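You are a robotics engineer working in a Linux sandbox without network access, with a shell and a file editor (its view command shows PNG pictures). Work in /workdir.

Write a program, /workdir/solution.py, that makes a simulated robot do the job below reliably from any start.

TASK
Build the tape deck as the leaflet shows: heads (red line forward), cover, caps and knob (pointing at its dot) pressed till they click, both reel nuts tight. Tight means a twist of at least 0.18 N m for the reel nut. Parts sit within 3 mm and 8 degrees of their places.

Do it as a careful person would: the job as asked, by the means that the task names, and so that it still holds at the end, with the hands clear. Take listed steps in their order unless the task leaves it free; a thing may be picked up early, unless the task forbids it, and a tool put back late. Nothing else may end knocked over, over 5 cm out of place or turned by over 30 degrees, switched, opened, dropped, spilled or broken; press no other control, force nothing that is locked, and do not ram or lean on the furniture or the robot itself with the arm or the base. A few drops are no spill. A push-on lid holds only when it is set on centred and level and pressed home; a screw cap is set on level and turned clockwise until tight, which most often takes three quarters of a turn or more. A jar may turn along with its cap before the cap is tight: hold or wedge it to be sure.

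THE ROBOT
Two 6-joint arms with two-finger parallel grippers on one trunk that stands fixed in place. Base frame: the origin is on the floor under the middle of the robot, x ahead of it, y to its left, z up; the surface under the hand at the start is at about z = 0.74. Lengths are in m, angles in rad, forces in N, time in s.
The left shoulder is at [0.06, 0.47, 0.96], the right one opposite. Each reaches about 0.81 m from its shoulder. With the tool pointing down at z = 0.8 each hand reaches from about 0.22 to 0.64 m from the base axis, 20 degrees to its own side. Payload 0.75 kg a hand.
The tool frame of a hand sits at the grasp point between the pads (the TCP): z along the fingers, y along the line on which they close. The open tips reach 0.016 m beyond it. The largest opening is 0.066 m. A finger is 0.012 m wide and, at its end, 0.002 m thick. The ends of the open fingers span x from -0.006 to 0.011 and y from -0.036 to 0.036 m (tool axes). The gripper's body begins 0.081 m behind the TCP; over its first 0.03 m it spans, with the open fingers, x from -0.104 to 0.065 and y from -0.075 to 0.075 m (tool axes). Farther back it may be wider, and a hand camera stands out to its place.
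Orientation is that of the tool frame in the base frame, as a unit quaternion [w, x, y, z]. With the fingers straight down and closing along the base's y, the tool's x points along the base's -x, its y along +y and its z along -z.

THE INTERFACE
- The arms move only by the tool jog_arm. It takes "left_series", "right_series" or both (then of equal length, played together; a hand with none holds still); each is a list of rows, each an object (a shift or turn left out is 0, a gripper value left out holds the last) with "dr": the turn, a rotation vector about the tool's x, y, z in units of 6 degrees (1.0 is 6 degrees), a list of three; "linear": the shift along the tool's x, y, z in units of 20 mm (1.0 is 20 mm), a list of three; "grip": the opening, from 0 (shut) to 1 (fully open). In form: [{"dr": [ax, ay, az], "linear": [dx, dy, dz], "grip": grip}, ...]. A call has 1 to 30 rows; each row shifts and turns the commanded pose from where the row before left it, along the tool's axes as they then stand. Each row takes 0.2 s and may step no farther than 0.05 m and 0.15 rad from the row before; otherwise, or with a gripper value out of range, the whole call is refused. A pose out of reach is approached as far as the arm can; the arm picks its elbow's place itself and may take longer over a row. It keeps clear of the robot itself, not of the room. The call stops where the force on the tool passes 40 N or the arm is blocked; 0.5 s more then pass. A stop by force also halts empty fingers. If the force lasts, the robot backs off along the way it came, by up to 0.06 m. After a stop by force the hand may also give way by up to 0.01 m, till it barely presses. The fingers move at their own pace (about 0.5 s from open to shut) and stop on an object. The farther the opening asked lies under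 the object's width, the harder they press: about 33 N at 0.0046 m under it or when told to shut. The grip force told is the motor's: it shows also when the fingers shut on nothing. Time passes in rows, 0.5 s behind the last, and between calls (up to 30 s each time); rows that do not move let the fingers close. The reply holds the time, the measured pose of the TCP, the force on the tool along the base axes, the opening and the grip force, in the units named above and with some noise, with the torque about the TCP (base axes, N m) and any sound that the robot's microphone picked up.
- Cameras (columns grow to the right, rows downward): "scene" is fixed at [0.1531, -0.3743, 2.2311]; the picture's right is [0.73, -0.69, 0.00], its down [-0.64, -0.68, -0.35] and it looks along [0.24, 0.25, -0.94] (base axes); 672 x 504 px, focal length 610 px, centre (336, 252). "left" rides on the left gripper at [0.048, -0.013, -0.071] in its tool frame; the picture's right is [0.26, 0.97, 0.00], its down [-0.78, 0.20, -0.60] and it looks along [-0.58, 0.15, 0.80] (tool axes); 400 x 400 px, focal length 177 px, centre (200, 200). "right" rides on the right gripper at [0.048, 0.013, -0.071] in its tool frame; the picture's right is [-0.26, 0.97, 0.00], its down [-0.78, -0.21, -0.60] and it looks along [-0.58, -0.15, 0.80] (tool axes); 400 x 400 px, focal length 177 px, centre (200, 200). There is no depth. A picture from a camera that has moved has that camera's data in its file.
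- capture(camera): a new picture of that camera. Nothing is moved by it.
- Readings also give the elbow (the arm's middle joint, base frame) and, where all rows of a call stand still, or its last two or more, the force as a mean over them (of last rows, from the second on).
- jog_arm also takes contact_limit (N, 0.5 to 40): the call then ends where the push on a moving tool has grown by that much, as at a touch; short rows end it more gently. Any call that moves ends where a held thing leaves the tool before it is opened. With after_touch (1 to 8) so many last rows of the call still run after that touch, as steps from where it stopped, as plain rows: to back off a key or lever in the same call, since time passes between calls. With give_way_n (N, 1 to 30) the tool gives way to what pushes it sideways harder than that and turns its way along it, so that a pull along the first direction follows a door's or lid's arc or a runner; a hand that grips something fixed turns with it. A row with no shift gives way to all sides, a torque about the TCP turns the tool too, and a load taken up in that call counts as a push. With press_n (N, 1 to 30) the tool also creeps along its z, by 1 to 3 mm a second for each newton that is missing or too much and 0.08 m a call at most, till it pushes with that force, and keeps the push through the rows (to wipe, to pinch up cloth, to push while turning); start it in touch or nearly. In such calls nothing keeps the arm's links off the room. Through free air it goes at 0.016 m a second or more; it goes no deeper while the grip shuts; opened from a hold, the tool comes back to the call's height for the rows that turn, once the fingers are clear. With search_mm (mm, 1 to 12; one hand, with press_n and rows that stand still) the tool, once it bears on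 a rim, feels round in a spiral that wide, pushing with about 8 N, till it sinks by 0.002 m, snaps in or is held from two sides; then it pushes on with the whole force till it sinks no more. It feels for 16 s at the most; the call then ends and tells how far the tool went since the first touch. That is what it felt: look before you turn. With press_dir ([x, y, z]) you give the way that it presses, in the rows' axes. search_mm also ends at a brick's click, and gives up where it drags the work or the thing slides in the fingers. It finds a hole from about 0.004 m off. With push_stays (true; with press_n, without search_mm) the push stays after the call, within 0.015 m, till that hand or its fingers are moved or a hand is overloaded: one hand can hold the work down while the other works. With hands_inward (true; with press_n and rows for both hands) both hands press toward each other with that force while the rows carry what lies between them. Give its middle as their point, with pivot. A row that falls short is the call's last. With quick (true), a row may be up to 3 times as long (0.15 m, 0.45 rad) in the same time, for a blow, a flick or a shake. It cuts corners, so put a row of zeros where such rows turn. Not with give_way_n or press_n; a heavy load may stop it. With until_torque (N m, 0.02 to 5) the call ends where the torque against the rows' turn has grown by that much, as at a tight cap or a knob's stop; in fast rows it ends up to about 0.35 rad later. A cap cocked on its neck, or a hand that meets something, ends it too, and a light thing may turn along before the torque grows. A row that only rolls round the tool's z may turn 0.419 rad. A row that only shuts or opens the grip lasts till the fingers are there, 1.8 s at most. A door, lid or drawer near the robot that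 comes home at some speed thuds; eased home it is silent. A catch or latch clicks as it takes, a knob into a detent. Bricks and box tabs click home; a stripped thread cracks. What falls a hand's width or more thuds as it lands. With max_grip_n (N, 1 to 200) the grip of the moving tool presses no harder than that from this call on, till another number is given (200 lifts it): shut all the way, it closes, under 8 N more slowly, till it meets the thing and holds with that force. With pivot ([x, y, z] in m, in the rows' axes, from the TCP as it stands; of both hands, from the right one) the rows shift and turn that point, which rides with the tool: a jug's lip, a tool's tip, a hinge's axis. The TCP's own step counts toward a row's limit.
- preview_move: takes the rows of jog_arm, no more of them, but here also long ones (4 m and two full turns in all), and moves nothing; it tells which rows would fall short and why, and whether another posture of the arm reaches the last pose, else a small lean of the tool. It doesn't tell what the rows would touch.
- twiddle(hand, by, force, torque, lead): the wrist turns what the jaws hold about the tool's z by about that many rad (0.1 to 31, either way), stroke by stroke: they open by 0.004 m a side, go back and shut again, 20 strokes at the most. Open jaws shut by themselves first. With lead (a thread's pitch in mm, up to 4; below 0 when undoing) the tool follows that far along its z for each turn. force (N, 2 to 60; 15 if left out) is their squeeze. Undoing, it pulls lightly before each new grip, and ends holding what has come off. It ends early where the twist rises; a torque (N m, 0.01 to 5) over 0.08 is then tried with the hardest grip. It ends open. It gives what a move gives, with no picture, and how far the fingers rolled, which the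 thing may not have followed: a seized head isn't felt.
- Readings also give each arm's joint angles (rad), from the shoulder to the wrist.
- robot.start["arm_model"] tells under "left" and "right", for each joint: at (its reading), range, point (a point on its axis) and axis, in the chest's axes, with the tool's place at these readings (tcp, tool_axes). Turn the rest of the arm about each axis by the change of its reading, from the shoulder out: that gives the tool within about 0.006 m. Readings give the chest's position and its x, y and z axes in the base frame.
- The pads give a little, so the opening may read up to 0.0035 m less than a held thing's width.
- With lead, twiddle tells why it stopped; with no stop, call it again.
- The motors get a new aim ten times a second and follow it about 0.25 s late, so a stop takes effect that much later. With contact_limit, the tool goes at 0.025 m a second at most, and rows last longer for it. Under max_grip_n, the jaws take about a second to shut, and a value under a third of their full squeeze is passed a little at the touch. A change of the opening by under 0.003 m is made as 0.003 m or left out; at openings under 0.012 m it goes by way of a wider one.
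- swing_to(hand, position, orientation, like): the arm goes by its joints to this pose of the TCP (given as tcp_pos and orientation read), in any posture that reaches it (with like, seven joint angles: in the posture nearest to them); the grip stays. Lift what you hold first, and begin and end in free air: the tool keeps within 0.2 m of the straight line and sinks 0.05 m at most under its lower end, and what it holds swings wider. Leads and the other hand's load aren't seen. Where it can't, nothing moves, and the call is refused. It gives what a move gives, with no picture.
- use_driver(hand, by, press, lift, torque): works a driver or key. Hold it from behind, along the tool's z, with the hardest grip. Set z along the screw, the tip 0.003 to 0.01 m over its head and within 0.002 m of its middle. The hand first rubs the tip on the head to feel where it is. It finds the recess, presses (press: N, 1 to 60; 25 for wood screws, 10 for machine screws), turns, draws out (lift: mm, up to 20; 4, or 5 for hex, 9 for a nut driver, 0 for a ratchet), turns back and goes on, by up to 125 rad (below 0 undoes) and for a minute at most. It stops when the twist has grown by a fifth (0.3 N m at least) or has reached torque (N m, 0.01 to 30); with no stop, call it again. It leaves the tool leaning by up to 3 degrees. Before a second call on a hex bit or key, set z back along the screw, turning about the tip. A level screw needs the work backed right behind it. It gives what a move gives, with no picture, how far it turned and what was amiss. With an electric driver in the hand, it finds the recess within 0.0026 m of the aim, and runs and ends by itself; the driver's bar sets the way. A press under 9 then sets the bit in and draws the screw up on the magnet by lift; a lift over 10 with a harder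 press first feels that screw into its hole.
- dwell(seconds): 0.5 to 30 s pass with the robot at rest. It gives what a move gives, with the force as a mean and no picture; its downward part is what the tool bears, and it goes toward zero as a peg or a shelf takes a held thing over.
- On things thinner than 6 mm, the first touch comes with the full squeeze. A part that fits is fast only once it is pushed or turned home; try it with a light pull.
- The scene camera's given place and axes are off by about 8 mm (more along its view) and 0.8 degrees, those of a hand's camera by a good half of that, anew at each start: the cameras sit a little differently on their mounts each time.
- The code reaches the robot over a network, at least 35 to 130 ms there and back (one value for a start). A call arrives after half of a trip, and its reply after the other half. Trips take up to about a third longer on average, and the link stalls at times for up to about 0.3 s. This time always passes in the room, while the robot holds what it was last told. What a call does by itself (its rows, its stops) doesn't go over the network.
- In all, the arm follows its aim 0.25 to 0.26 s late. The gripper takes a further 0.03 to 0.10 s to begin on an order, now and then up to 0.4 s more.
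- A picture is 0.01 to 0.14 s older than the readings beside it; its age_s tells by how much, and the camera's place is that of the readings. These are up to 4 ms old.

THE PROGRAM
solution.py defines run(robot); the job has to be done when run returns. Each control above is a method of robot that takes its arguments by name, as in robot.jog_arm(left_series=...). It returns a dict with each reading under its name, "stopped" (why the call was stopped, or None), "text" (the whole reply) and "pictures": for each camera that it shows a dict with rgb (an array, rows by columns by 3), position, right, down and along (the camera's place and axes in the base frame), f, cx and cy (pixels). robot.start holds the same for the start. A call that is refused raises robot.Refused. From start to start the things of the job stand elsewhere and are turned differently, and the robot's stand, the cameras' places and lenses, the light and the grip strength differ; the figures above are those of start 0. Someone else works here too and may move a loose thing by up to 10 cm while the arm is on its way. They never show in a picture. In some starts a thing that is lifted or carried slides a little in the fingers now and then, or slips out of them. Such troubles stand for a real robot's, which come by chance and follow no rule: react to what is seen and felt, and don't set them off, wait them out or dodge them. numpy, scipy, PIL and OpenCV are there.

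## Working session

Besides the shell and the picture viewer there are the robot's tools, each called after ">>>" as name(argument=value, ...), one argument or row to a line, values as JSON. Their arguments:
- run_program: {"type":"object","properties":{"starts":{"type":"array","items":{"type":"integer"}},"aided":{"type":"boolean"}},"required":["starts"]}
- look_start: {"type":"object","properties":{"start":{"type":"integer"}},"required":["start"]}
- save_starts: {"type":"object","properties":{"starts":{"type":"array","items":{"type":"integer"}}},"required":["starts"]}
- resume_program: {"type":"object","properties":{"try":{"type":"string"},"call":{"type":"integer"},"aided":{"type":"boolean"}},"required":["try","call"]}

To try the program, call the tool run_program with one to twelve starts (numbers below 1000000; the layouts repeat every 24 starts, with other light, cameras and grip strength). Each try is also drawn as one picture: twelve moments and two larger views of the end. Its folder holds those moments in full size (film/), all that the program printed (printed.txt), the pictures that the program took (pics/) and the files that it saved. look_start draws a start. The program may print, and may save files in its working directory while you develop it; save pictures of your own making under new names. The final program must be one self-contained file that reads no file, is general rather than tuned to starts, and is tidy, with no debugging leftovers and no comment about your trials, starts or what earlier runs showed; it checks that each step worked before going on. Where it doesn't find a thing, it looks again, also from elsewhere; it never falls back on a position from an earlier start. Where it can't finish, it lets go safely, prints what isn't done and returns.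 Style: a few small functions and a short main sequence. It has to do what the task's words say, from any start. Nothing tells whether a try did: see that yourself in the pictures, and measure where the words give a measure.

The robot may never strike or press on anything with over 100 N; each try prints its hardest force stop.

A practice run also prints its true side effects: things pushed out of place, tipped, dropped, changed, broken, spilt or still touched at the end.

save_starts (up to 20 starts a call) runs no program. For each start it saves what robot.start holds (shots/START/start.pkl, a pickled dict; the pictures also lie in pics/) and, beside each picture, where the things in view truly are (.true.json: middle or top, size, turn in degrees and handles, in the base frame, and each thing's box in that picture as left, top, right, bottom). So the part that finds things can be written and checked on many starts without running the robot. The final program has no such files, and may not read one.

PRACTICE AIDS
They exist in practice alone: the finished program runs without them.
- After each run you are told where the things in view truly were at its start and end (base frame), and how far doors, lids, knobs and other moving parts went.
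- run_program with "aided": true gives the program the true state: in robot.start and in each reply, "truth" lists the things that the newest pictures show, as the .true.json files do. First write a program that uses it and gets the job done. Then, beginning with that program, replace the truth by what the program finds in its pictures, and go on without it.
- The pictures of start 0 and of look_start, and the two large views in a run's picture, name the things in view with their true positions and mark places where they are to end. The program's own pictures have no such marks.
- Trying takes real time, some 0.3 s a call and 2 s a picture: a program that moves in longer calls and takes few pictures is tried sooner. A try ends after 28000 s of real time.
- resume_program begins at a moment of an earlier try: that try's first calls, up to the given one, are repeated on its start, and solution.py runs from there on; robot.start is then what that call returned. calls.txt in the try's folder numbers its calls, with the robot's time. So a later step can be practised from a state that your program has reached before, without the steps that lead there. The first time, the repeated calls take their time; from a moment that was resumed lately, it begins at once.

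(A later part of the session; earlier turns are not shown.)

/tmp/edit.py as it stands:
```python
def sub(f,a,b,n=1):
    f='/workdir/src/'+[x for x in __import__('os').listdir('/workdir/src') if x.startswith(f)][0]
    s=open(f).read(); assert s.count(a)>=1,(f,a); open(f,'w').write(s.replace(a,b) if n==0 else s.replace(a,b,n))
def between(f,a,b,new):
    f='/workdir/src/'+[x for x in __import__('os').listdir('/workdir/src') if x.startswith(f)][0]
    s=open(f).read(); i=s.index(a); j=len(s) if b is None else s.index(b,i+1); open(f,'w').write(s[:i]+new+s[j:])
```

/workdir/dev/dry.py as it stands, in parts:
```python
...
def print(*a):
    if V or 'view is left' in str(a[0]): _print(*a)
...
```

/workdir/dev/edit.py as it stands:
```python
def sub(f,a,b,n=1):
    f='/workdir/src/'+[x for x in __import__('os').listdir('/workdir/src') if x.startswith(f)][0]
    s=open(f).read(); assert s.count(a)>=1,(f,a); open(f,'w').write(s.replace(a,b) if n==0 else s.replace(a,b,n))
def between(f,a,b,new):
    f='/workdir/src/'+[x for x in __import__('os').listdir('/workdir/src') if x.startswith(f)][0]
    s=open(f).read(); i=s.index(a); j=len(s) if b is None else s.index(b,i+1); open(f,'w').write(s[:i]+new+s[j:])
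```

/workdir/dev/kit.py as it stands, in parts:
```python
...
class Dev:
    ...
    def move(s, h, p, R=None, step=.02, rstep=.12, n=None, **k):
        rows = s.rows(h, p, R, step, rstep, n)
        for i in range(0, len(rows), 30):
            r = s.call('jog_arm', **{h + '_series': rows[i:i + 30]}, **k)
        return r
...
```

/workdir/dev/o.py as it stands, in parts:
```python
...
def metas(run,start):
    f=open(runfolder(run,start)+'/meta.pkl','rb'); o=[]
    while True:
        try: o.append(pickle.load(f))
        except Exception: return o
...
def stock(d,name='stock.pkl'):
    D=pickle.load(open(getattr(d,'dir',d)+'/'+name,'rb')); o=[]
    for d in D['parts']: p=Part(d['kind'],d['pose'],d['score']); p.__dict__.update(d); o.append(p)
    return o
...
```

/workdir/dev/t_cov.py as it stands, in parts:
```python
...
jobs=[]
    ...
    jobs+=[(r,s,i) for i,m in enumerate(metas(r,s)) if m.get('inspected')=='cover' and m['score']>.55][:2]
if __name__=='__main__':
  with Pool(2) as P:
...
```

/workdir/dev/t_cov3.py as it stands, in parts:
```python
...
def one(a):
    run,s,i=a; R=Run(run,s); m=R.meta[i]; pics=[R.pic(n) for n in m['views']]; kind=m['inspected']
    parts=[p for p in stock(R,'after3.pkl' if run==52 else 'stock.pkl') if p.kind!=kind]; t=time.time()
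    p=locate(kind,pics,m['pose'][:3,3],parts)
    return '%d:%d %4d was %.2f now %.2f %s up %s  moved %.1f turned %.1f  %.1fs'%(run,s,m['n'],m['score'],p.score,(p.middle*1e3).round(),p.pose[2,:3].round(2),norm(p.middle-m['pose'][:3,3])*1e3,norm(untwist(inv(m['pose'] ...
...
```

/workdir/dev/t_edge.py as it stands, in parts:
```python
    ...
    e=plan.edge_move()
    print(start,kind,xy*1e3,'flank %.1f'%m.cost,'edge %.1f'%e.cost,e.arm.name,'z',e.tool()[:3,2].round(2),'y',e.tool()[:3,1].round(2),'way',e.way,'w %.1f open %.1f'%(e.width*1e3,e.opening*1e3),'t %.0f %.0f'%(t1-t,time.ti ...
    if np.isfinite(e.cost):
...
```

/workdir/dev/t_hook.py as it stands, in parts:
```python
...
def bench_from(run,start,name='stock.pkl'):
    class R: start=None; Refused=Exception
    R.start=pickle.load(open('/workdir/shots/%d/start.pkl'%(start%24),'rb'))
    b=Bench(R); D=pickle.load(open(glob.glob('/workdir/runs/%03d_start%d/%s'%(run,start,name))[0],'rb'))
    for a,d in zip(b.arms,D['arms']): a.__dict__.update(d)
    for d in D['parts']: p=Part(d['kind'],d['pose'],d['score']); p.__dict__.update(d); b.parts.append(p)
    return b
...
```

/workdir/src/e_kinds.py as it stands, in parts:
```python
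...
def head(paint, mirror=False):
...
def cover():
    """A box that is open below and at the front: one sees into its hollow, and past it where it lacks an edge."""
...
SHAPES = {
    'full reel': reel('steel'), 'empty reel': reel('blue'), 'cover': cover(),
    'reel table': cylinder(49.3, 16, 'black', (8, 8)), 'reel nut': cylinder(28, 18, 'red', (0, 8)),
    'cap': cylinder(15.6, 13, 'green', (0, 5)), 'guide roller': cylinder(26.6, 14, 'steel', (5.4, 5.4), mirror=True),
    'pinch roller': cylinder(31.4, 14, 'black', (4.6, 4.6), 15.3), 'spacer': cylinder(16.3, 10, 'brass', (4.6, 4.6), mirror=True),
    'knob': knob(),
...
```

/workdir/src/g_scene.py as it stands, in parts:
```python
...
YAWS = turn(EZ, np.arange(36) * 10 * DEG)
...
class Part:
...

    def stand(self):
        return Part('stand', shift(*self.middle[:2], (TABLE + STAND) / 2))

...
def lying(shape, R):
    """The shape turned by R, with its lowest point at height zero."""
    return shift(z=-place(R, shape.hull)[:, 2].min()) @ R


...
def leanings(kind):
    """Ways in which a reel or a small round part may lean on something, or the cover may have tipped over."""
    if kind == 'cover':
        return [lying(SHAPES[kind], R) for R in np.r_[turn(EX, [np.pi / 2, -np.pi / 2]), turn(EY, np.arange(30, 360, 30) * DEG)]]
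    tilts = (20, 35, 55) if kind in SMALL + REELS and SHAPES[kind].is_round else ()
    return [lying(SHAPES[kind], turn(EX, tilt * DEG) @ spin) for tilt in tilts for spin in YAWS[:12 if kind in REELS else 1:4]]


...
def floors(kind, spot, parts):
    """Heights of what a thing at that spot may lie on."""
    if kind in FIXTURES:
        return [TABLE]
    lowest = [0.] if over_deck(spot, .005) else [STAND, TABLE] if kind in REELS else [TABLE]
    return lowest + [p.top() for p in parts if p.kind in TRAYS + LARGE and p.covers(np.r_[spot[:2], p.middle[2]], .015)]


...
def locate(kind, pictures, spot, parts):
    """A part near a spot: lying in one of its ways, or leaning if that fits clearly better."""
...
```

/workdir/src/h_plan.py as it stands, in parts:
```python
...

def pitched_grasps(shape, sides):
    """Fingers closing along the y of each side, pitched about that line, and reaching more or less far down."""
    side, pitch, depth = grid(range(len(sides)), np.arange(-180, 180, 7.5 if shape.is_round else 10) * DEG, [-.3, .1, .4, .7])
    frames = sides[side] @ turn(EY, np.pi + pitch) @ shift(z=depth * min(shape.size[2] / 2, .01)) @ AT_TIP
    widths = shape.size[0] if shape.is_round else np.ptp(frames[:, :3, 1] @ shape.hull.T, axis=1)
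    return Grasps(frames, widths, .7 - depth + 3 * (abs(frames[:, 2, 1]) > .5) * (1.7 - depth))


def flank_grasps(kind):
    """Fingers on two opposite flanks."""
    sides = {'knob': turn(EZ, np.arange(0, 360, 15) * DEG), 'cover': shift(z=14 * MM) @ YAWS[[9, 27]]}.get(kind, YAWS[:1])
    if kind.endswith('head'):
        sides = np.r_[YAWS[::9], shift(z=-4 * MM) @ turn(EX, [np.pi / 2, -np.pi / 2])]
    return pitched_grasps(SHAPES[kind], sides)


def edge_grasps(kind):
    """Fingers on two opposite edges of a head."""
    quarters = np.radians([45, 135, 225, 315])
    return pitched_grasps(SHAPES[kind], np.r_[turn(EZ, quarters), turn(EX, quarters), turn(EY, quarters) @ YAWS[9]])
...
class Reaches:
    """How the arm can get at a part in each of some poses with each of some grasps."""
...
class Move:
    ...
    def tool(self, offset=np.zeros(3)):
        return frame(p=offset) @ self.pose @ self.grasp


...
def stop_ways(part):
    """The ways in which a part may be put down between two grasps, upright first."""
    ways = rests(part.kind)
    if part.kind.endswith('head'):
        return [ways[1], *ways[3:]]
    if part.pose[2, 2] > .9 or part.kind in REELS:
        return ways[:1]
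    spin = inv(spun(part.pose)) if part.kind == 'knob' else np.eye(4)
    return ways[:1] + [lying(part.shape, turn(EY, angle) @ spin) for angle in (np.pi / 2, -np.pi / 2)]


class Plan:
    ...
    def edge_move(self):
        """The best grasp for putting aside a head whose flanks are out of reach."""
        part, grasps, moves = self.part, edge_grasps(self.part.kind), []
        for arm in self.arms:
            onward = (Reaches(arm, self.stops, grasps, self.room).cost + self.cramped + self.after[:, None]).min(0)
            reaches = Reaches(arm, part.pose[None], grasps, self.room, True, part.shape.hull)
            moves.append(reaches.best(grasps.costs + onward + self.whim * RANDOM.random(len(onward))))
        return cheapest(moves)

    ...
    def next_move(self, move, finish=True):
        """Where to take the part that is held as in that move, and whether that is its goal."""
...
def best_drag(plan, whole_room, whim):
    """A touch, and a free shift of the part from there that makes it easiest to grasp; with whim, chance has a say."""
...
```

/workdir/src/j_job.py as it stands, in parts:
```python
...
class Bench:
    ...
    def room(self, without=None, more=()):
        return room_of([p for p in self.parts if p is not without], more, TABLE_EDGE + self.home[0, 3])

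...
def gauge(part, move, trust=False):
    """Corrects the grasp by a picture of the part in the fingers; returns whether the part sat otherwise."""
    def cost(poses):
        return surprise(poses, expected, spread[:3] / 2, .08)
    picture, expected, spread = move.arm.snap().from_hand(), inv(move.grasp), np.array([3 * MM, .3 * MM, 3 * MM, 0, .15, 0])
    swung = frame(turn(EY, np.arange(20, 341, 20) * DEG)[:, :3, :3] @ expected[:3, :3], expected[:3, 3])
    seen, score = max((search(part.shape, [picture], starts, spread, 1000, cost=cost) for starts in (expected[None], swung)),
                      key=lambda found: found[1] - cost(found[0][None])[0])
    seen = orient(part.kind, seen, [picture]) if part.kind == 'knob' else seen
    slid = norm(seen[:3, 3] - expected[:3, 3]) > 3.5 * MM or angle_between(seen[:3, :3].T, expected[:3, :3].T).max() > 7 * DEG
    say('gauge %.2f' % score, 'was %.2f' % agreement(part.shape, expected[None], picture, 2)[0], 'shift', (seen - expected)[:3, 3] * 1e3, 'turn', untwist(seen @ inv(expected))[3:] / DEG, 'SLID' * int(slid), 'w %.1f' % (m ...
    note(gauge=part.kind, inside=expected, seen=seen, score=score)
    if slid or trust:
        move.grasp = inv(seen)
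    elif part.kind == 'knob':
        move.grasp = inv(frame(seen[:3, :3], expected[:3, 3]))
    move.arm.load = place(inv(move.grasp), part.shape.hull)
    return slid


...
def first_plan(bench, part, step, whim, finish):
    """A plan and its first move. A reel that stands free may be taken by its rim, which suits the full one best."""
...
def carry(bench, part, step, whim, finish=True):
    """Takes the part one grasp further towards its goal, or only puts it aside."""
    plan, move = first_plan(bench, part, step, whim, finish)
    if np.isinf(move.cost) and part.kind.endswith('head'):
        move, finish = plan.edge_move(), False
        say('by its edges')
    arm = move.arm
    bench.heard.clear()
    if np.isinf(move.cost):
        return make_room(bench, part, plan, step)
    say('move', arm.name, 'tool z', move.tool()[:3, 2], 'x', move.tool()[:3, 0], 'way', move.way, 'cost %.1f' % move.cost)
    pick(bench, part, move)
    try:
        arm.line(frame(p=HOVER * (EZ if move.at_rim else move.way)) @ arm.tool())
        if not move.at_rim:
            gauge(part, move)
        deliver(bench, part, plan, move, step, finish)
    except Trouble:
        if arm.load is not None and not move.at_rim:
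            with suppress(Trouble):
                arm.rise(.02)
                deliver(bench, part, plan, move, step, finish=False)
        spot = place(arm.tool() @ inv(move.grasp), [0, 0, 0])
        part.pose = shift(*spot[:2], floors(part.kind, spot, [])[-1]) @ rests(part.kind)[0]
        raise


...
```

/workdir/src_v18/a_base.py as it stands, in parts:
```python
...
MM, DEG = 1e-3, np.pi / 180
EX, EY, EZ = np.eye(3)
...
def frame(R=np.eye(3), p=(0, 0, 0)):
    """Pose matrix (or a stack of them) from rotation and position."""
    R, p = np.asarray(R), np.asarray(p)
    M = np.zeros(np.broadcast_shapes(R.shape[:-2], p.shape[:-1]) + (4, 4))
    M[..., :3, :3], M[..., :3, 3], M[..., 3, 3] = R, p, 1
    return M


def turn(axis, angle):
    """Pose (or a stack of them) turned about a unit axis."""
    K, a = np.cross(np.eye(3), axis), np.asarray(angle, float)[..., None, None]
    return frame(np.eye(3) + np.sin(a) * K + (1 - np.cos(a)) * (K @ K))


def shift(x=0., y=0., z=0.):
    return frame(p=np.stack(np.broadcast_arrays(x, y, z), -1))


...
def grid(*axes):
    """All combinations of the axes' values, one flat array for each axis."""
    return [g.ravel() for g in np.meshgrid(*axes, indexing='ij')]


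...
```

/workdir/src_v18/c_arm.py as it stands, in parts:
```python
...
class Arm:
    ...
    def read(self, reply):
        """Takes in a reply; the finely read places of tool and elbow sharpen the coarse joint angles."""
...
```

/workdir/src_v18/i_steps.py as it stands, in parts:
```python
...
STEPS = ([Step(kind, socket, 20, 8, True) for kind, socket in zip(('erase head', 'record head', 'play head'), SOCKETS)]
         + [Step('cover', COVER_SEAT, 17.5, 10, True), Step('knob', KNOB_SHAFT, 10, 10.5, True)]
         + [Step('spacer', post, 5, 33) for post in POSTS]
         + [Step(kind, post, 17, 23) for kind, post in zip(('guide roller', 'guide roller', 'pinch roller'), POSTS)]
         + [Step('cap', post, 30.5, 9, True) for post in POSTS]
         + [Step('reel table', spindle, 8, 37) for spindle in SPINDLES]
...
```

View /tmp/m.png

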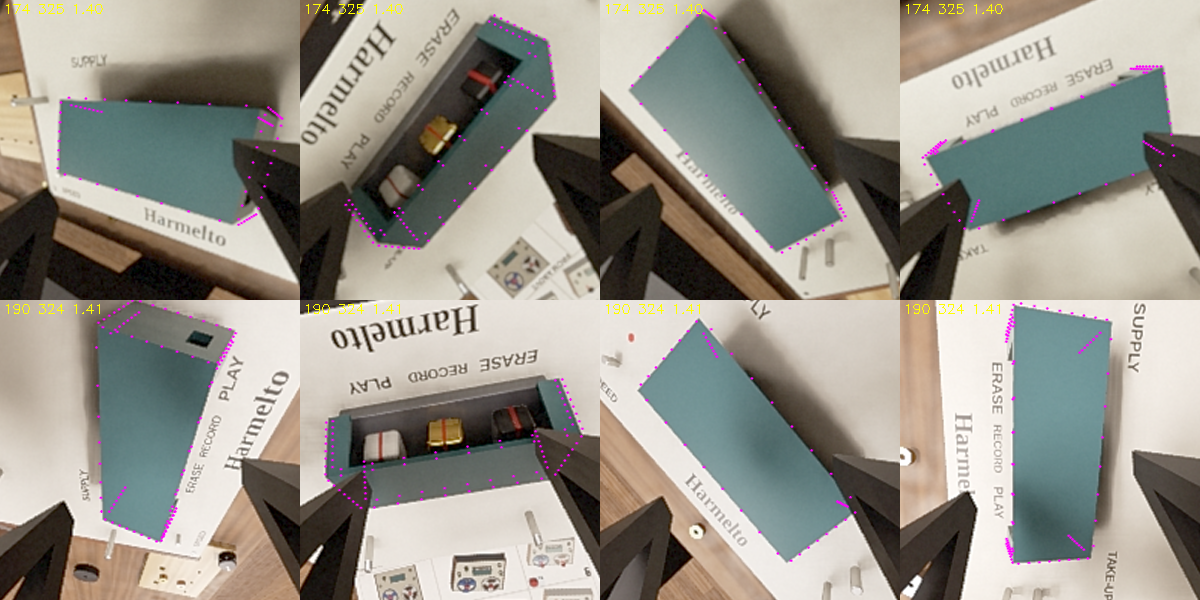

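```bash
cd /workdir && cat src/c_arm.py src/a_base.py
```

```text
# ---------------------------------------------------------------- an arm with its camera

PLAY = np.array([4, 9, 4, 2.5, 2.5, 2]) * MM        # how far each joint trails its aim by friction, rad
SLACK = np.array([15, 32, 15, 12, 12, 10]) * MM     # a step back that surely reverses each joint
SAG = np.array([0, 8.5, 0, 0, 0, 0]) * MM
STIFFNESS = np.array([150, 270, 350, 80, 100, 50])  # N m per rad
TRAVEL_COST = np.array([1, 1, 1, .5, .5, .35])


def rows_between(A, B):
    """Rows of jog_arm that lead from pose A to pose B."""
    x = untwist(inv(A) @ B)
    n = int(max(norm(x[:3]) / .047, norm(x[3:]) / .145)) + 1
    return [{'linear': (twist(-x * i / n)[:3, :3] @ x[:3] / n / .02).tolist(), 'dr': (x[3:] / n / (6 * DEG)).tolist()}
            for i in range(n)]


class Arm:
    """Moves one arm. Its calibration holds base pose (6), joint offsets (6) and camera mounting (6)."""

    def __init__(self, robot, name, heard):
        """Both arms note in heard what snaps in or pops out."""
        self.robot, self.name, self.side = robot, name, 1 if name == 'right' else -1
        self.signs = np.array([self.side, 1, 1, self.side, 1, self.side])
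        self.shoulder = np.array([.06, -.47 * self.side, .96])
        self.lag, self.opening, self.load, self.heard = np.zeros(6), OPEN, None, heard
        self.read(robot.start)
        picture = robot.start['pictures'][name]
        axes = Rotation.from_matrix(np.array([picture[k] for k in ('right', 'down', 'along')]).T).as_matrix()
        self.nominal_mount = inv(forward(self.q)) @ frame(axes, picture['position'] - self.shoulder)
        self.guess_deck(np.array([.49, -.11, .812]))

    def guess_deck(self, middle):
        """Starts the calibration afresh, with the deck about there in the robot's frame."""
        self.cal = np.r_[self.shoulder - middle, np.zeros(15)]
        self.doubt = np.diag(np.r_[.05, .05, .01, .003, .003, .05, 1e-4, [.05] * 5, [.005] * 3, [.008] * 3] ** 2)

    def read(self, reply):
        """Takes in a reply; the finely read places of tool and elbow sharpen the coarse joint angles."""
        self.reply, get = reply, lambda key: np.array(reply[f'{self.name}_{key}'])
        tool = frame(Rotation.from_quat(np.roll(get('orientation'), -1)).as_matrix(), get('tcp_pos') - self.shoulder)
        coarse = np.delete(get('joint angles'), 2) * self.signs

        def misfit(q):
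            elbow, M = links(q)
            return np.r_[untwist(inv(tool) @ M) * [8, 8, 8, .7, .7, .7], q - coarse,
                         8 * (elbow[:3, 3] + self.shoulder - get('elbow'))]
        error, J = slopes(misfit, coarse)
        self.q = coarse - np.linalg.lstsq(J, error, rcond=None)[0]
        self.width, self.force = float(get('gripper_width')), get('force')
        return reply

    def tool(self, q=None, cal=None):
        """True tool pose at the joint readings q."""
        q, cal = self.q if q is None else q, self.cal if cal is None else cal
        return twist(cal[:6]) @ forward(q + cal[6:12])

    def mount(self, cal=None):
        return self.nominal_mount @ twist((self.cal if cal is None else cal)[12:])

    def outlines(self):
        """Point sets that stand for this arm and its load in a Room."""
        elbow, wrist = place(twist(self.cal[:6]) @ links(self.q)[0], [0, 0, 0]), place(self.tool(), -HAND * EZ)
        forearm = np.concatenate([joint + circle(.06) + .05 * EZ for joint in (elbow, wrist)])
        return [forearm, place(self.tool(), HULL), place(self.tool(), self.load)]

    def solve(self, tools):
        """Joint readings, shape (..., 2, 6), that put the tool there; NaN beyond reach or limits."""
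        q = inverse(inv(twist(self.cal[:6])) @ tools) - self.cal[6:12]
        q[~((q > LOW) & (q < HIGH)).all(-1)] = np.nan
        near = np.isfinite(q[..., 0]) & (tools[..., None, 0, 3] < self.cal[0] + .36)
        q[near] = np.where(clear_of_self(forward(q[near]))[:, None], q[near], np.nan)
        return q

    def nearest(self, tool, q=None):
        """The joint readings for a tool pose that lie next to q."""
        q = self.q if q is None else q
        options = inverse(inv(twist(self.cal[:6])) @ tool) - self.cal[6:12]
        options = q + (options - q + np.pi) % (2 * np.pi) - np.pi
        best = options[np.argmin(np.nan_to_num(abs(options - q).sum(1), nan=99))]
        if not ((best > LOW - .07) & (best < HIGH + .05)).all():
            raise Trouble('a pose is out of reach')
        return best

    def jog(self, rows, **options):
        """Plays rows; it is trouble if the held part is lost, or if the hand meets something while it is not meant to press."""
        for i in range(0, len(rows), 30):
            reply = self.read(self.robot.jog_arm(**{self.name + '_series': rows[i:i + 30]}, **options))
            stopped = reply['stopped'] or ''
            self.heard += re.findall(r'\b(snap|pop)\b', reply['text'])
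            if stopped or 'press_n' in options:
                self.lag = SAG
            if self.load is not None and (self.width < .4 * self.opening or 'left the tool' in stopped):
                self.load = None
                raise Trouble('it has slipped out of the fingers')
            if ('passed its limit' in stopped or 'blocked' in stopped) and not {'press_n', 'contact_limit'} & set(options):
                raise Trouble(f'the {self.name} hand has met something')
            if stopped:
                break
        return self.reply

    @property
    def clicked(self):
        return self.heard[-1:] == ['snap']

    def follow(self, path, **options):
        """Leads the joints through a path, aiming ahead of it by their friction."""
        rows, last, aim = [], self.q, forward(self.q + self.lag - SAG)
        for q in path:
            self.lag = np.clip(self.lag + 12 * np.sign(q - last) * np.maximum(abs(q - last) - 1e-3, 0), -PLAY, PLAY)
            last, before, aim = q, aim, forward(q + self.lag - SAG)
            rows += rows_between(before, aim)
        return self.jog(rows + [{}], **options)

    def line(self, goal, step=.02, **options):
        """Moves the tool straight to a pose."""
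        start, path = self.tool(), [self.q]
        x = untwist(inv(start) @ goal)
        n = int(max(norm(x[:3]) / step, norm(x[3:]) / .12)) + 1
        for i in range(1, n + 1):
            path.append(self.nearest(start @ twist(x * i / n), path[-1]))
        return self.follow(path[1:], **options)

    def rise(self, height, **options):
        return self.line(shift(z=height) @ self.tool(), **options)

    def settle(self, goal, tolerance=.9 * MM, point=(0, 0, TIP)):
        """Brings a point of the tool to where the goal pose has it, every joint's play taken up for going down."""
        target = self.nearest(goal)
        sinking = self.nearest(shift(z=-2 * MM) @ goal) - target
        way = np.where(sinking > 0, 1, -1)
        for attempt in range(11):
            miss = place(goal, point) - place(self.tool(), point)
            if attempt and norm(miss * [1, 1, .5]) < tolerance * max(1, attempt / 3.5):
                return True
            share = 1 if attempt == 0 or norm(miss) > 3 * MM else .6
            before = self.q + self.lag - SAG
            self.lag = way * PLAY
            aim = self.q + share * (target - self.q) + self.lag - SAG
            poses = forward(np.array([before] + [aim - way * SLACK * k for k in (1, 1, .3, 0)]))
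            self.jog([row for A, B in zip(poses, poses[1:]) for row in rows_between(A, B)] + [{}])
        return False

    def press(self, force, rows=2, way=-EZ, **options):
        """Pushes with a force, then takes the push off again."""
        if not self.jog([{}] * rows, press_n=force, press_dir=(way @ self.tool()[:3, :3]).tolist(), **options)['stopped']:
            self.ease_off(way)

    def ease_off(self, way=-EZ):
        """A stop at the slightest touch draws the arm's aim back to where the tool is."""
        self.jog([{'linear': (.4 * way @ self.tool()[:3, :3]).tolist()}], contact_limit=.5)

    def bear_down(self, force):
        """Pushes hard on what the hand touches; the aim leans so that the soft joints add no push to the side."""
        J = slopes(lambda q: self.tool(q)[:3, 3], self.q)[1]
        way = unit(-J / STIFFNESS @ J[2])
        self.press(min(-force * way[2], 30), 14, way)

    def pull(self, goal, force):
        """Aims so that the tool, held back at the goal, pulls with about that force; tells what it feels and how far it trails."""
        aim = self.nearest(goal) + force @ slopes(lambda q: self.tool(q)[:3, 3], self.q)[1] / STIFFNESS
        self.jog(rows_between(forward(self.q + self.lag - SAG), forward(aim - SAG)) + [{}])
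        self.lag = aim - self.q
        return self.force, norm((self.tool(aim) - self.tool())[:3, 3])

    def route(self, goal, room):
        """A joint path to the goal, arched as much as it takes to clear the room."""
        t = np.linspace(0, 1, 60)[:, None]
        plain = [-size * np.eye(6)[joint] for size in (0, .06, .12, .2, .3, .45, .6) for joint in (1, 2)]
        wild = np.linspace(.1, 1, 400)[:, None] * RANDOM.normal([0, -.5, -.3, 0, 0, 0], [.3, .4, .6, .5, .7, .5], (400, 6))
        for arch in [*plain, *wild]:
            path = self.q + t * (goal - self.q) + arch * np.minimum(1, 5 * np.minimum(t, 1 - t))
            path[:, 2] = np.maximum(path[:, 2], min(self.q[2], goal[2], .5))
            free = room.clearance(self.tool(path), self.opening, self.load)
            wanted = np.minimum(.03, np.minimum(free[0] + t[:, 0] * .15, free[-1] + (1 - t[:, 0]) * .15) - .004)
            within = (path > np.minimum(LOW, self.q) - .08) & (path < np.maximum(HIGH, self.q) + .06)
            if (free > wanted).all() and within.all() and clear_of_self(forward(path[10:-10])).all():
                break
        else:
            raise Trouble('no free way')
        tools = forward(path)
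        size = np.max([norm(np.diff(tools[:, :3, 3], axis=0), axis=1) / .04, abs(np.diff(path, axis=0)).max(1) / .2,
                       norm(np.diff(tools[:, :3, :3], axis=0), axis=(1, 2)) / .19], 0)
        gone = np.r_[0, np.cumsum(size + 1e-9)]
        marks = np.linspace(0, gone[-1], int(gone[-1]) + 2)[1:]
        return np.stack([np.interp(marks, gone, joint) for joint in path.T], 1)

    def travel(self, goal, room):
        for _ in range(4):
            self.follow(self.route(goal, room))
            if abs(self.q - goal).max() < .08:
                return
        raise Trouble(f'the {self.name} arm does not get where it should')

    def park(self, room):
        goal = np.r_[-.25 * self.side, -.75, 1.9, self.q[3:]]
        if abs(self.q - goal).max() > .1:
            self.travel(goal, room)

    def grip(self, width, **options):
        self.opening, self.load = min(width, OPEN), None
        if abs(self.width - self.opening) > MM:
            self.jog([{'grip': self.opening / OPEN}], **options)

    def aim_camera(self, target, distance, room, direction=-EZ, heading=None):
        """Joint readings that show the target above the fingertips, seen as nearly along direction as may be."""
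        azimuth, slant, roll, extra = grid(np.arange(16) * np.pi / 8, np.arange(0, 61, 10) * DEG, np.arange(18) * np.pi / 9, [0, .04, .1])
        rays = turn(EZ, azimuth) @ turn(EY, np.pi - slant) @ turn(EZ, roll)
        tools = frame(p=target) @ rays @ shift(z=-distance - extra) @ turn(EX, -.25) @ inv(self.mount())
        q = self.solve(tools)
        beam = np.stack(grid([-.012, 0, .012], [-.012, 0, .012], np.arange(-.15, -.03, .008)), -1)
        beams = place(frame(p=target) @ rays[::54], beam).reshape(-1, 9, len(beam) // 9, 3)
        hidden = ((room.above(beams, 0) < 0) | (beams[..., ::2] < self.cal[:3:2] + PLATFORM + .01).all(-1)).any(2).mean(1)
        cost = 6 * angle_between(rays[:, :3, 2], direction) + 30 * extra + 8 * np.repeat(hidden, 54)
        cost = cost[:, None] + .5 * abs(q - self.q) @ TRAVEL_COST + .7 * strain(q)
        if heading is not None:
            cost += 3 * angle_between(-rays[:, :3, 1], np.array([np.cos(heading), np.sin(heading), 0]))[:, None]
        order = np.argsort(cost.ravel())[:np.isfinite(cost).sum()]
        for batch in np.array_split(order, 12):
            free = batch[room.clearance(tools[batch // 2], self.opening) > .025]
            if len(free):
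                return q.reshape(-1, 6)[free[0]]
        raise Trouble('no view of that place')

    def snap(self):
        return Picture(self, self.robot.capture(camera=self.name)['pictures'][self.name])

"""Builds the tape deck with two arms, guided by their hand cameras.

All places are kept in the deck's frame: origin in the middle of its top plate, x to the back, y to the left, z up.
"""
import re
from contextlib import suppress
from itertools import product

import cv2
import numpy as np
from numpy.linalg import inv, norm
from scipy.ndimage import gaussian_filter1d
from scipy.spatial.transform import Rotation

cv2.setNumThreads(1)
MM, DEG = 1e-3, np.pi / 180
EX, EY, EZ = np.eye(3)
RANDOM = np.random.default_rng(0)


class Trouble(Exception):
    """Something did not work out and may be tried again."""


class Unreachable(Trouble):
    """Neither hand can get at a thing."""


class Failure(Exception):
    """The job cannot go on."""


# ---------------------------------------------------------------- poses

def frame(R=np.eye(3), p=(0, 0, 0)):
    """Pose matrix (or a stack of them) from rotation and position."""
    R, p = np.asarray(R), np.asarray(p)
    M = np.zeros(np.broadcast_shapes(R.shape[:-2], p.shape[:-1]) + (4, 4))
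    M[..., :3, :3], M[..., :3, 3], M[..., 3, 3] = R, p, 1
    return M


def turn(axis, angle):
    """Pose (or a stack of them) turned about a unit axis."""
    K, a = np.cross(np.eye(3), axis), np.asarray(angle, float)[..., None, None]
    return frame(np.eye(3) + np.sin(a) * K + (1 - np.cos(a)) * (K @ K))


def shift(x=0., y=0., z=0.):
    return frame(p=np.stack(np.broadcast_arrays(x, y, z), -1))


def twist(x):
    """Pose from a shift and a rotation vector."""
    return frame(cv2.Rodrigues(np.array(x[3:6], float))[0], x[:3])


def untwist(M):
    return np.r_[M[:3, 3], Rotation.from_matrix(M[:3, :3]).as_rotvec()]


def place(M, points):
    return np.asarray(points) @ np.swapaxes(M[..., :3, :3], -1, -2) + (M[..., None, :3, 3] if M.ndim > 2 else M[:3, 3])


def unit(v):
    return v / (norm(v, axis=-1, keepdims=True) + 1e-12)


def angle_between(a, b):
    return np.arccos(np.clip((unit(a) * unit(b)).sum(-1), -1, 1))


def ramp(x, zero, one):
    return np.clip((x - zero) / (one - zero), 0, 1)


def grid(*axes):
    """All combinations of the axes' values, one flat array for each axis."""
    return [g.ravel() for g in np.meshgrid(*axes, indexing='ij')]


def slopes(function, x, step=1e-5):
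    """Value and Jacobian of a vector function."""
    y = function(x)
    return y, np.stack([(function(x + d) - y) / step for d in np.eye(len(x)) * step], -1)


# ---------------------------------------------------------------- kinematics (shoulder frame, right arm's signs)

ELBOW, FOREARM, HAND = np.array([.0595, 0, .3]), .3, .2
LOW = np.array([-1.6, -1.7, .25, -2.97, -1.65, -2.97])
HIGH = np.array([1.6, 1.17, 2.85, 2.97, 1.65, 2.97])


def links(q):
    """Poses of elbow and tool."""
    q = np.moveaxis(q, -1, 0)
    elbow = turn(EZ, q[0]) @ turn(EY, q[1]) @ frame(p=ELBOW)
    wrist = elbow @ turn(EY, q[2]) @ shift(z=FOREARM)
    return elbow, wrist @ turn(EZ, q[3]) @ turn(EY, q[4]) @ turn(EZ, q[5]) @ shift(z=HAND)


def strain(q):
    """Cost of a posture: a stretched elbow, a straight wrist or a joint near its limit."""
    cost = (2 * ramp(q[..., 2], .8, .3) + 2 * ramp(abs(q[..., 4]), .35, .1)
            + ramp(np.minimum(q - LOW, HIGH - q).min(-1), .2, 0))
    return np.nan_to_num(cost, nan=np.inf)


def forward(q):
    return links(q)[1]


def inverse(M):
    """Joint angles for both wrist postures, shape (..., 2, 6); NaN where out of reach."""
    w = M[..., :3, 3] - HAND * M[..., :3, 2]
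    upper, bend = norm(ELBOW), np.arctan2(ELBOW[0], ELBOW[2])
    cos = ((w * w).sum(-1) - upper ** 2 - FOREARM ** 2) / (2 * upper * FOREARM)
    e = np.arccos(np.where(abs(cos) <= 1, cos, np.nan))
    q1, q3 = np.arctan2(w[..., 1], w[..., 0]), e + bend
    q2 = (np.arctan2(norm(w[..., :2], axis=-1), w[..., 2]) - bend
          - np.arctan2(FOREARM * np.sin(e), upper + FOREARM * np.cos(e)))
    W = turn(EY, -q2 - q3) @ turn(EZ, -q1) @ M
    return np.stack([np.stack([q1, q2, q3, np.arctan2(s * W[..., 1, 2], s * W[..., 0, 2]),
                               s * np.arccos(np.clip(W[..., 2, 2], -1, 1)),
                               np.arctan2(s * W[..., 2, 1], -s * W[..., 2, 0])], -1) for s in (1, -1)], -2)
```

```bash
cd /workdir && cat dev/slips.py; python3 dev/slips.py 2>&1 | tail -40; cat dev/st.sh
```

```text
import glob,re,sys
for d in sorted(glob.glob('/workdir/runs/0[3-9][0-9]_start*')):
    if int(d.split('/')[-1][:3])<int(sys.argv[1]): continue
    try: L=open(d+'/dev.txt').read().split('\n'); J=open(d+'/jog.txt').read().split('\n')
    except: continue
    for i,l in enumerate(L):
        if 'TROUBLE it has slipped' in l:
            n=int(l.split()[0]); step=[x for x in L[:i] if '=====' in x][-1].split('=====')[1]
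            nx=[x for x in L[:i] if ' next ' in x or ' move ' in x][-1]
            j=[x for x in J if x.split() and x.split()[0]==str(n)]
            tip=re.search(r'tip \[(.*?)\]',j[0])[1].split() if j else ''
            who=' '.join(j[0].split()[2:5]) if j else ''
            row=re.search(r'row (\d+)',j[0]) if j else None
            rest=[]
            for x in L[i:]:
                if '=====' in x or 'END' in x: break
                rest.append(x)
            ins=[x for x in rest if 'inspected' in x and re.search(r'score (-?[\d.]+)',x) and float(re.search(r'score (-?[\d.]+)',x)[1])>.7]
            found=re.sub(r'\s+',' ',ins[0].split('->')[1])[:70] if ins else '-'
            m=re.search(r'next (\w+) \[(.*?)\]',nx)
            print(d.split('/')[-1].replace('_start',':'),step[:14].ljust(14),who,'r',row and row[1],[int(float(t)) for t in tip],'to',(m[1][0],[int(float(t)) for t in m[2].split()]) if m else 'lift','FAILED' if any('FAILED' in x for x in rest) else '', int(rest[-1].split()[1])-int(l.split()[1]),'s',found)
Traceback (most recent call last):
  File "/workdir/dev/slips.py", line 3, in <module>
    if int(d.split('/')[-1][:3])<int(sys.argv[1]): continue
                                     ~~~~~~~~^^^
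IndexError: list index out of range
#!/bin/sh
# st.sh run start step [grep -v pattern]
awk -v s="$3" '/=====/{on=($4==s)} on' /workdir/runs/0$1_start$2/dev.txt | grep -vE "${4:-identify|lined up|at grasp}" | sed -E 's/ +/ /g; s/\[ /[/g; s/ \]/]/g; s/np\.//g' | cut -c1-${5:-150}
```

```bash
cd /workdir && python3 dev/slips.py 40 2>&1 | grep -v '^052' | cut -c1-200 | tail -70; cat dev/t_stops.py
```

```text
041:124  7 spacer      l follow 4 r 3 [-192, 151, -63] to ('F', [-195, 150, -68])  93 s  spacer [-185.84 151.74 -69.5 ] up [0. 0. 1.] score 1.13
041:125  1 record head r follow 16 r 16 [-68, 14, 74] to ('T', [-68, 12, 17])  283 s  record head [-114.8 -25.37 10. ] up [ 0. 0. -1.] score 1.16
041:125  4 knob        l follow 4 r 4 [-167, 194, -22] to lift  155 s  knob [-169.34 199.88 -66. ] up [0. 0. 1.] score 1.29
041:125  15 reel table r follow 16 r 5 [-38, -413, 69] to ('T', [58, -80, 8])  118 s  reel table [-122.78 -481.81 -66.5 ] up [0. 0. 1.] score 1.07
041:128  11 cap        r follow 40 r 4 [-142, -167, 42] to ('T', [-40, 138, 30])  82 s  cap [-145.51 -148.89 -64.63] up [ 0.31 -0.95 -0.01] score 1.32
041:128  14 reel table l follow 4 r 4 [12, 552, -17] to lift  95 s  reel table [ 11.69 558.96 -66.5 ] up [0. 0. 1.] score 1.15
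041:128  15 reel table r follow 12 r 5 [100, -296, 68] to ('T', [58, -80, 10])  109 s -
041:129  6 spacer      l follow 33 r 7 [-15, 265, 39] to ('F', [-195, 110, -68])  147 s  spacer [ -6.73 282.95 -68.64] up [0.05 0.09 0.99] score 1.14
041:131  7 spacer      l follow 4 r 4 [-194, 196, -63] to ('F', [-195, 200, -69])  82 s  spacer [-191.44 195.04 -69.5 ] up [0. 0. 1.] score 0.95
042:135  18 reel nut   r follow 18 r 12 [89, -108, 95] to ('T', [58, 80, 44])  480 s  reel nut [ 73.06 -186.03 -65.5 ] up [ 0. 0. -1.] score 1.32
042:142  5 spacer      l settle 5 r 5 [-37, 135, 44] to ('T', [-40, 138, 5])  136 s  spacer [-35.06 86.09 5. ] up [0. 0. 1.] score 1.17
042:143  2 play head   l follow 4 r 4 [-71, 336, -9] to lift  246 s  play head [-70.48 312.16 -51.8 ] up [ 0.03 -1. -0. ] score 0.96
044:147  17 empty reel r follow 4 r 4 [77, -289, 19] to lift  161 s  empty reel [ 91.58 -341.78 -56.85] up [0.22 0.1 0.97] score 0.79
044:147  18 reel nut   r follow 33 r 11 [-23, -276, 36] to ('T', [58, 80, 44])  547 s  reel nut [-199.07 -290.8 -65.5 ] up [ 0. 0. -1.] score 1.17
044:148  3 cover       l follow 4 r 4 [54, 550, 5] to lift  113 s  cover [ 54.1 556.39 -57. ] up [0. 0. 1.] score 1.34
044:148  11 cap        r follow 26 r 5 [-78, -184, 63] to ('T', [-40, 138, 30])  90 s  cap [-112.21 -216.06 -54.7 ] up [0. 1. 0.] score 1.23
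044:149  2 play head   l follow 11 r 6 [-13, 138, 70] to ('T', [-68, -25, 20])  204 s  play head [ -3.2 213.33 -63.5 ] up [-1. -0. 0.] score 1.70
044:149  18 reel nut   r follow 40 r 7 [28, -332, 27] to ('T', [58, 80, 44])  356 s  reel nut [ 37.84 -345.72 -65.5 ] up [0. 0. 1.] score 1.22
048:13  3 cover       l follow 4 r 4 [0, 516, 5] to lift  110 s  cover [ 7.41 517.58 -57. ] up [0. 0. 1.] score 1.36
050:168  1 record head r follow 4 r 4 [-64, 16, 33] to ('T', [-68, 12, 20])  199 s  record head [-75.3 -16.55 19.99] up [-0.16 0.99 0. ] score 1.37
050:178  0 erase head  l follow 4 r 4 [28, 212, -24] to lift  340 s  erase head [ 28.2 215.43 -64.5 ] up [ 0. -1. 0.] score 1.22
050:178  0 erase head  r settle 5 r 4 [-69, 53, 32] to ('T', [-68, 49, 17])  206 s  erase head [-67.67 88.08 10. ] up [ 0. 0. -1.] score 1.31
050:178  13 cap        r follow 11 r 5 [-118, -187, 43] to ('T', [-92, -94, 28])  186 s  cap [-161.2 -267.55 -66.7 ] up [0. 1. 0.] score 1.40
050:178  13 cap        r follow 4 r 4 [-177, -268, -10] to lift  59 s  cap [-166.44 -288.08 -68. ] up [0. 0. 1.] score 1.36
051:180  16 full reel  l follow 8 r 7 [59, 152, 113] to ('T', [58, 80, 34]) FAILED 1028 s -
051:180  19 reel nut   r follow 15 r 6 [2, -333, 15] to ('T', [58, -80, 44])  385 s  reel nut [ 45.38 -330.32 -60.5 ] up [ 0. -1. -0.] score 1.15
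051:183  0 erase head  r follow 4 r 4 [-65, 53, 31] to ('T', [-68, 49, 20])  261 s  erase head [-67.82 18.38 19.27] up [-0.03 0.99 -0.1 ] score 1.11
051:186  11 cap        r follow 4 r 4 [-174, -187, -12] to lift  66 s  cap [-174.9 -183.01 -68. ] up [0. 0. 1.] score 1.27
051:187  11 cap        r follow 21 r 7 [-33, -155, 86] to ('T', [-40, 138, 28])  173 s  cap [ -12.58 -181.41 -68. ] up [ 0. 0. -1.] score 1.49
051:188  3 cover       l follow 14 r 14 [-184, 161, 16] to ('F', [-185, 160, -57]) FAILED 1160 s -
051:188  7 spacer      l follow 4 r 4 [25, 536, -24] to lift  152 s  spacer [ 17.84 536.36 -69.5 ] up [0. 0. 1.] score 1.11
051:189  13 cap        r follow 4 r 4 [-172, -271, -15] to lift  49 s  cap [-171.29 -270.82 -68. ] up [0. 0. 1.] score 1.29
051:190  3 cover       r follow 9 r 4 [-130, 77, 115] to ('F', [-185, 90, -57]) FAILED 1198 s -
051:190  6 spacer      l follow 21 r 3 [-103, 302, 43] to ('F', [-195, 20, -69])  189 s  spacer [-116.94 345.68 -57.5 ] up [0. 0. 1.] score 1.13
051:190  19 reel nut   l follow 48 r 6 [59, 70, 50] to ('F', [-195, 20, -65])  809 s  reel nut [58.39 79.96 36.65] up [0. 0. 1.] score 1.21
exec(open('/workdir/dev/t_hook.py').read().split('CASES=')[0])
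import sys
from multiprocessing import Pool
def one(start):
    b=bench_from(50 if start<180 else 51,start,'after2.pkl'); p=[p for p in b.parts if p.kind=='cover'][0]; step=STEPS[3]; out=[]
    for k in range(4):
        plan,m=first_plan(b,p,step,0,True)
        if np.isinf(m.cost): out.append('inf'); break
        n,final=plan.next_move(m)
        out.append('%s z%.2f c%.1f -> %s'%(m.arm.name[0],m.tool()[2,2],m.cost,'GOAL z%.2f'%n.tool()[2,2] if final else (n.pose[:3,3]*1e3).round()))
        if final: break
        p.pose=n.pose
    return '%d at %s | '%(start,'') + ' | '.join(out)
with Pool(8) as P: print('\n'.join(P.map(one,range(168,192))))
```

```bash
cd /workdir && sed -i 's/Pool(8)/Pool(2)/' dev/t_stops.py && time python3 dev/t_stops.py 2>&1 | grep -v '^orient'
```

```text
168 at  | l z-0.87 c1.3 -> GOAL z-0.87
169 at  | l z-0.98 c2.9 -> [-185.  200.  -57.] | r z-1.00 c0.2 -> GOAL z-1.00
170 at  | l z-0.87 c0.7 -> GOAL z-0.87
171 at  | l z-0.94 c1.1 -> GOAL z-0.94
172 at  | l z-0.77 c1.1 -> GOAL z-0.77
173 at  | l z-0.87 c1.3 -> GOAL z-0.87
174 at  | l z-0.87 c2.3 -> GOAL z-0.87
175 at  | l z-0.94 c1.6 -> GOAL z-0.94
176 at  | l z-0.64 c1.9 -> GOAL z-0.64
177 at  | l z-0.77 c1.8 -> GOAL z-0.77
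178 at  | l z-0.64 c1.8 -> GOAL z-0.64
179 at  | l z-0.98 c2.9 -> [-185.  260.  -57.] | r z-0.98 c0.2 -> GOAL z-0.98
180 at  | l z-0.87 c1.2 -> GOAL z-0.87
181 at  | l z-0.64 c2.8 -> GOAL z-0.64
182 at  | l z-0.98 c0.2 -> GOAL z-0.98
183 at  | l z-0.94 c0.4 -> GOAL z-0.94
184 at  | l z-0.64 c3.6 -> GOAL z-0.64
185 at  | l z-0.94 c0.3 -> GOAL z-0.94
186 at  | l z-0.94 c0.6 -> GOAL z-0.94
187 at  | l z-0.94 c5.9 -> [-185.  140.  -57.] | r z-1.00 c1.3 -> GOAL z-1.00
188 at  | l z-0.98 c4.9 -> [-185.  160.  -57.] | r z-0.98 c1.2 -> GOAL z-0.98
189 at  | l z-0.77 c1.3 -> GOAL z-0.77
190 at  | l z-0.77 c1.8 -> GOAL z-0.77
191 at  | l z-0.77 c3.5 -> GOAL z-0.77
real	0m2.888s
user	0m3.817s
sys	0m0.580s
```

```bash
cd /workdir && python3 - <<'EOF'
exec(open('/workdir/dev/edit.py').read())
sub('h_', '''def pitched_grasps(shape, sides):
    """Fingers closing along the y of each side, pitched about that line, and reaching more or less far down."""
    side, pitch, depth = grid(range(len(sides)), np.arange(-180, 180, 7.5 if shape.is_round else 10) * DEG, [-.3, .1, .4, .7])
''', '''def pitched_grasps(shape, sides, span=180, depths=(-.3, .1, .4, .7)):
    """Fingers closing along the y of each side, pitched about that line, and reaching more or less far down."""
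    side, pitch, depth = grid(range(len(sides)), np.arange(-span, span, 7.5 if shape.is_round else 10) * DEG, depths)
''')
sub('h_', '''    return pitched_grasps(SHAPES[kind], sides)


def edge_grasps(kind):
    """Fingers on two opposite edges of a head."""
''', '''    return pitched_grasps(SHAPES[kind], sides, 80 if kind == 'cover' else 180)


def edge_grasps(kind):
    """Fingers on two opposite edges of a head, or of an end wall of the cover."""
    if kind == 'cover':
        ends = turn(EX, [np.pi / 2, -np.pi / 2]) @ shift(z=60.5 * MM)
        return pitched_grasps(SHAPES[kind], np.concatenate(ends[:, None] @ YAWS[::9]), 90, [.7])
''')
sub('h_', '''        return ways[:1]
    spin =''', '''        return ways[:1]
    if part.kind == 'cover':
        return ways + leanings('cover')[:2]
    spin =''')
sub('h_', '"""The best grasp for putting aside a head whose flanks are out of reach."""', '"""The best grasp for putting aside a head or a tipped cover whose flanks are out of reach."""')
sub('j_', "    if np.isinf(move.cost) and part.kind.endswith('head'):", "    if np.isinf(move.cost) and (part.kind.endswith('head') or part.is_tipped_cover()):")
sub('j_', "    if slid or trust:", "    if slid or trust or part.is_tipped_cover():")
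sub('g_', '''    def stand(self):''', '''    def is_tipped_cover(self):
        return self.kind == 'cover' and self.pose[2, 2] < .9

    def stand(self):''')
EOF
cat > dev/t_cov5.py <<'EOF'
exec(open('/workdir/dev/t_hook.py').read().split('CASES=')[0])
from multiprocessing import Pool
def say(*a): pass
def one(a):
    start,pose=a
    b=bench_from(52,start,'after3.pkl'); b.parts=[p for p in b.parts if p.kind!='cover']; p=Part('cover',pose); b.parts.append(p); step=STEPS[3]; out=[]; t=time.time()
    for k in range(5):
        plan,m=first_plan(b,p,step,0,True); fin=True; tag=''
        if np.isinf(m.cost) and p.is_tipped_cover(): m=plan.edge_move(); fin=False; tag='E'
        if np.isinf(m.cost):
            try:
                mv,off=best_drag(plan,b.room(),0); out.append('drag %s'%(off*1e3).round()); p.pose=frame(p=off)@p.pose; continue
            except Trouble as e: out.append(str(e)); break
        n,final=plan.next_move(m,fin)
        out.append('%s%s z%.2f c%.1f -> %s'%(tag,m.arm.name[0],m.tool()[2,2],m.cost,'GOAL z%.2f'%n.tool()[2,2] if final else '%s up %s z%.2f'%((n.pose[:3,3]*1e3).round(),n.pose[2,:3].round(),n.tool()[2,2])))
        if final: break
        p.pose=n.pose
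    return '%d at %s up %s %.0fs| '%(start,(pose[:3,3]*1e3).round(),pose[2,:3].round(1),time.time()-t) + ' | '.join(out)
rng=np.random.default_rng(1); jobs=[]
for s in (170,171,172,174,175,177):
    ms=[m for m in metas(52,s) if m.get('inspected')=='cover' and m['score']>.55][1:2]
    for m in ms:
        for ang in (90,-90,180):
            c=m['pose'][:3,3]; z=floors('cover',c,[])[0]; yaw=np.arctan2(-m['pose'][0,1],m['pose'][1,1])
            jobs.append((s,shift(c[0],c[1],z)@turn(EZ,yaw)@lying(SHAPES['cover'],turn(EY,ang*DEG))))
with Pool(2) as P:
    for l in P.imap(one,jobs): print(l,flush=True)
EOF
time python3 dev/t_cov5.py
```

```text
170 at [-22. 464. -50.] up [-1.  0.  0.] 1s| El z-0.87 c9.4 -> [-45. 470. -12.] up [0. 1. 0.] z-0.50 | l z-0.77 c2.0 -> GOAL z-0.64
170 at [-22. 464. -50.] up [1. 0. 0.] 1s| El z-0.87 c9.4 -> [-185.   60.  -12.] up [0. 1. 0.] z-0.50 | l z-0.77 c2.0 -> GOAL z-0.64
170 at [-22. 464. -57.] up [-0.  0. -1.] 1s| El z-0.77 c7.2 -> [-45. 470. -12.] up [0. 1. 0.] z-0.64 | l z-0.77 c2.0 -> GOAL z-0.64
171 at [ -8. 263. -50.] up [-1.  0.  0.] 8s| it is hemmed in
171 at [ -8. 263. -50.] up [1. 0. 0.] 9s| it is hemmed in
171 at [ -8. 263. -57.] up [-0.  0. -1.] 8s| it is hemmed in
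172 at [ 19. 254. -50.] up [-1.  0.  0.] 40s| drag [ 8. 29.  0.] | drag [ -0. -30.   0.] | drag [-8. 29.  0.] | drag [21. 21.  0.] | drag [-21. -21.   0.]
172 at [ 19. 254. -50.] up [1. 0. 0.] 39s| drag [ 8. 29.  0.] | drag [ -0. -30.   0.] | drag [-8. 29.  0.] | drag [21. 21.  0.] | drag [-21. -21.   0.]
172 at [ 19. 254. -57.] up [-0.  0. -1.] 36s| drag [21. 21.  0.] | drag [-15.  26.   0.] | drag [ -0. -30.   0.] | drag [ 0. 30.  0.] | drag [ -0. -30.   0.]
174 at [120. 421. -50.] up [-1.  0.  0.] 2s| El z-0.64 c12.5 -> [ 65. 450. -12.] up [ 0. -1.  0.] z-0.77 | l z-0.64 c4.9 -> [ 35. 130.  18.] up [0. 0. 1.] z-0.77 | r z-0.94 c0.5 -> GOAL z-0.94
174 at [120. 421. -50.] up [1. 0. 0.] 1s| El z-0.64 c9.9 -> [ 35. 130.  62.] up [ 0. -1.  0.] z-0.77 | r z-0.64 c2.0 -> GOAL z-0.77
174 at [120. 421. -57.] up [-0.  0. -1.] 2s| El z-0.64 c9.3 -> [-185.   60.  -12.] up [ 0. -1.  0.] z-0.77 | r z-0.98 c4.7 -> [ 15. 110.  62.] up [ 0. -1.  0.] z-0.98 | r z-0.64 c2.0 -> GOAL z-0.77
175 at [ 62. 282. -50.] up [-1.  0.  0.] 6s| it is hemmed in
175 at [ 62. 282. -50.] up [1. 0. 0.] 6s| it is hemmed in
175 at [ 62. 282. -57.] up [-0.  0. -1.] 1s| there is no way to get at it
177 at [-88. 222. -50.] up [-1.  0.  0.] 1s| Er z-0.77 c10.5 -> [ 35. 130.  62.] up [ 0. -1.  0.] z-0.64 | r z-0.64 c2.0 -> GOAL z-0.77
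177 at [-88. 222. -50.] up [1. 0. 0.] 1s| El z-0.87 c10.7 -> [ 35. 130.  62.] up [ 0. -1.  0.] z-0.50 | r z-0.64 c2.0 -> GOAL z-0.77
177 at [-88. 222. -57.] up [-0.  0. -1.] 10s| it is hemmed in
real	1m27.653s
user	2m49.977s
sys	0m3.003s
```

```bash
cd /workdir && cat > dev/t_cov6.py <<'EOF'
exec(open('/workdir/dev/t_cov5.py').read().split('rng=')[0])
def loc(s):
    R=Run(52,s); m=[m for m in R.meta if m.get('inspected')=='cover' and m['score']>.55][1]; pics=[R.pic(n) for n in m['views']]
    parts=[p for p in stock(R,'after3.pkl') if p.kind!='cover']
    p=locate('cover',pics,m['pose'][:3,3],parts); return s,p.pose
if not os.path.exists('/tmp/tipped.pkl'):
    with Pool(2) as P: pickle.dump(P.map(loc,(170,171,172,174,175,177)),open('/tmp/tipped.pkl','wb'))
jobs=pickle.load(open('/tmp/tipped.pkl','rb'))
if __name__=='__main__':
  for s,pose in jobs:
    b=bench_from(52,s,'after3.pkl'); b.parts=[p for p in b.parts if p.kind!='cover']; p=Part('cover',pose); b.parts.append(p); step=STEPS[3]
    plan,m=first_plan(b,p,step,0,True); g=edge_grasps('cover')
    print(s,(pose[:3,3]*1e3).round(),'up',pose[2,:3].round(2),'y',pose[:3,1].round(2),'flank %.1f'%m.cost,'edge %.1f'%plan.edge_move().cost, 'stops',np.unique((plan.stops[:,:2,3]*1e3).round(),axis=0).tolist())
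    for arm in b.arms:
        onward = (Reaches(arm, plan.stops, g, plan.room).cost + plan.cramped + plan.after[:, None]).min(0)
        for load in (p.shape.hull,None):
            r=Reaches(arm,pose[None],g,plan.room,True,load); f=np.isfinite(r.cost[0])
            print('   ',arm.name,'load' if load is not None else 'none','picks',[(int(i//18),int(i%18*10-90)) for i in np.nonzero(f)[0]],'onward',np.isfinite(onward).sum(),'both',(f&np.isfinite(onward)).sum())
EOF
time python3 dev/t_cov6.py
```

```text
Traceback (most recent call last):
  File "/workdir/dev/t_cov6.py", line 13, in <module>
    print(s,(pose[:3,3]*1e3).round(),'up',pose[2,:3].round(2),'y',pose[:3,1].round(2),'flank %.1f'%m.cost,'edge %.1f'%plan.edge_move().cost, 'stops',np.unique((plan.stops[:,:2,3]*1e3).round(),axis=0).tolist())
                                                                                                                      ~~~~~~~~~~~~~~^^
  File "/workdir/src/h_plan.py", line 248, in edge_move
    onward = (Reaches(arm, self.stops, grasps, self.room).cost + self.cramped + self.after[:, None]).min(0)
              ~~~~~~~^^^^^^^^^^^^^^^^^^^^^^^^^^^^^^^^^^^^
  File "/workdir/src/h_plan.py", line 97, in __init__
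    size = len(poses), len(grasps.frames)
           ~~~^^^^^^^
TypeError: object of type 'NoneType' has no len()

real	0m30.296s
user	0m58.736s
sys	0m1.100s
```

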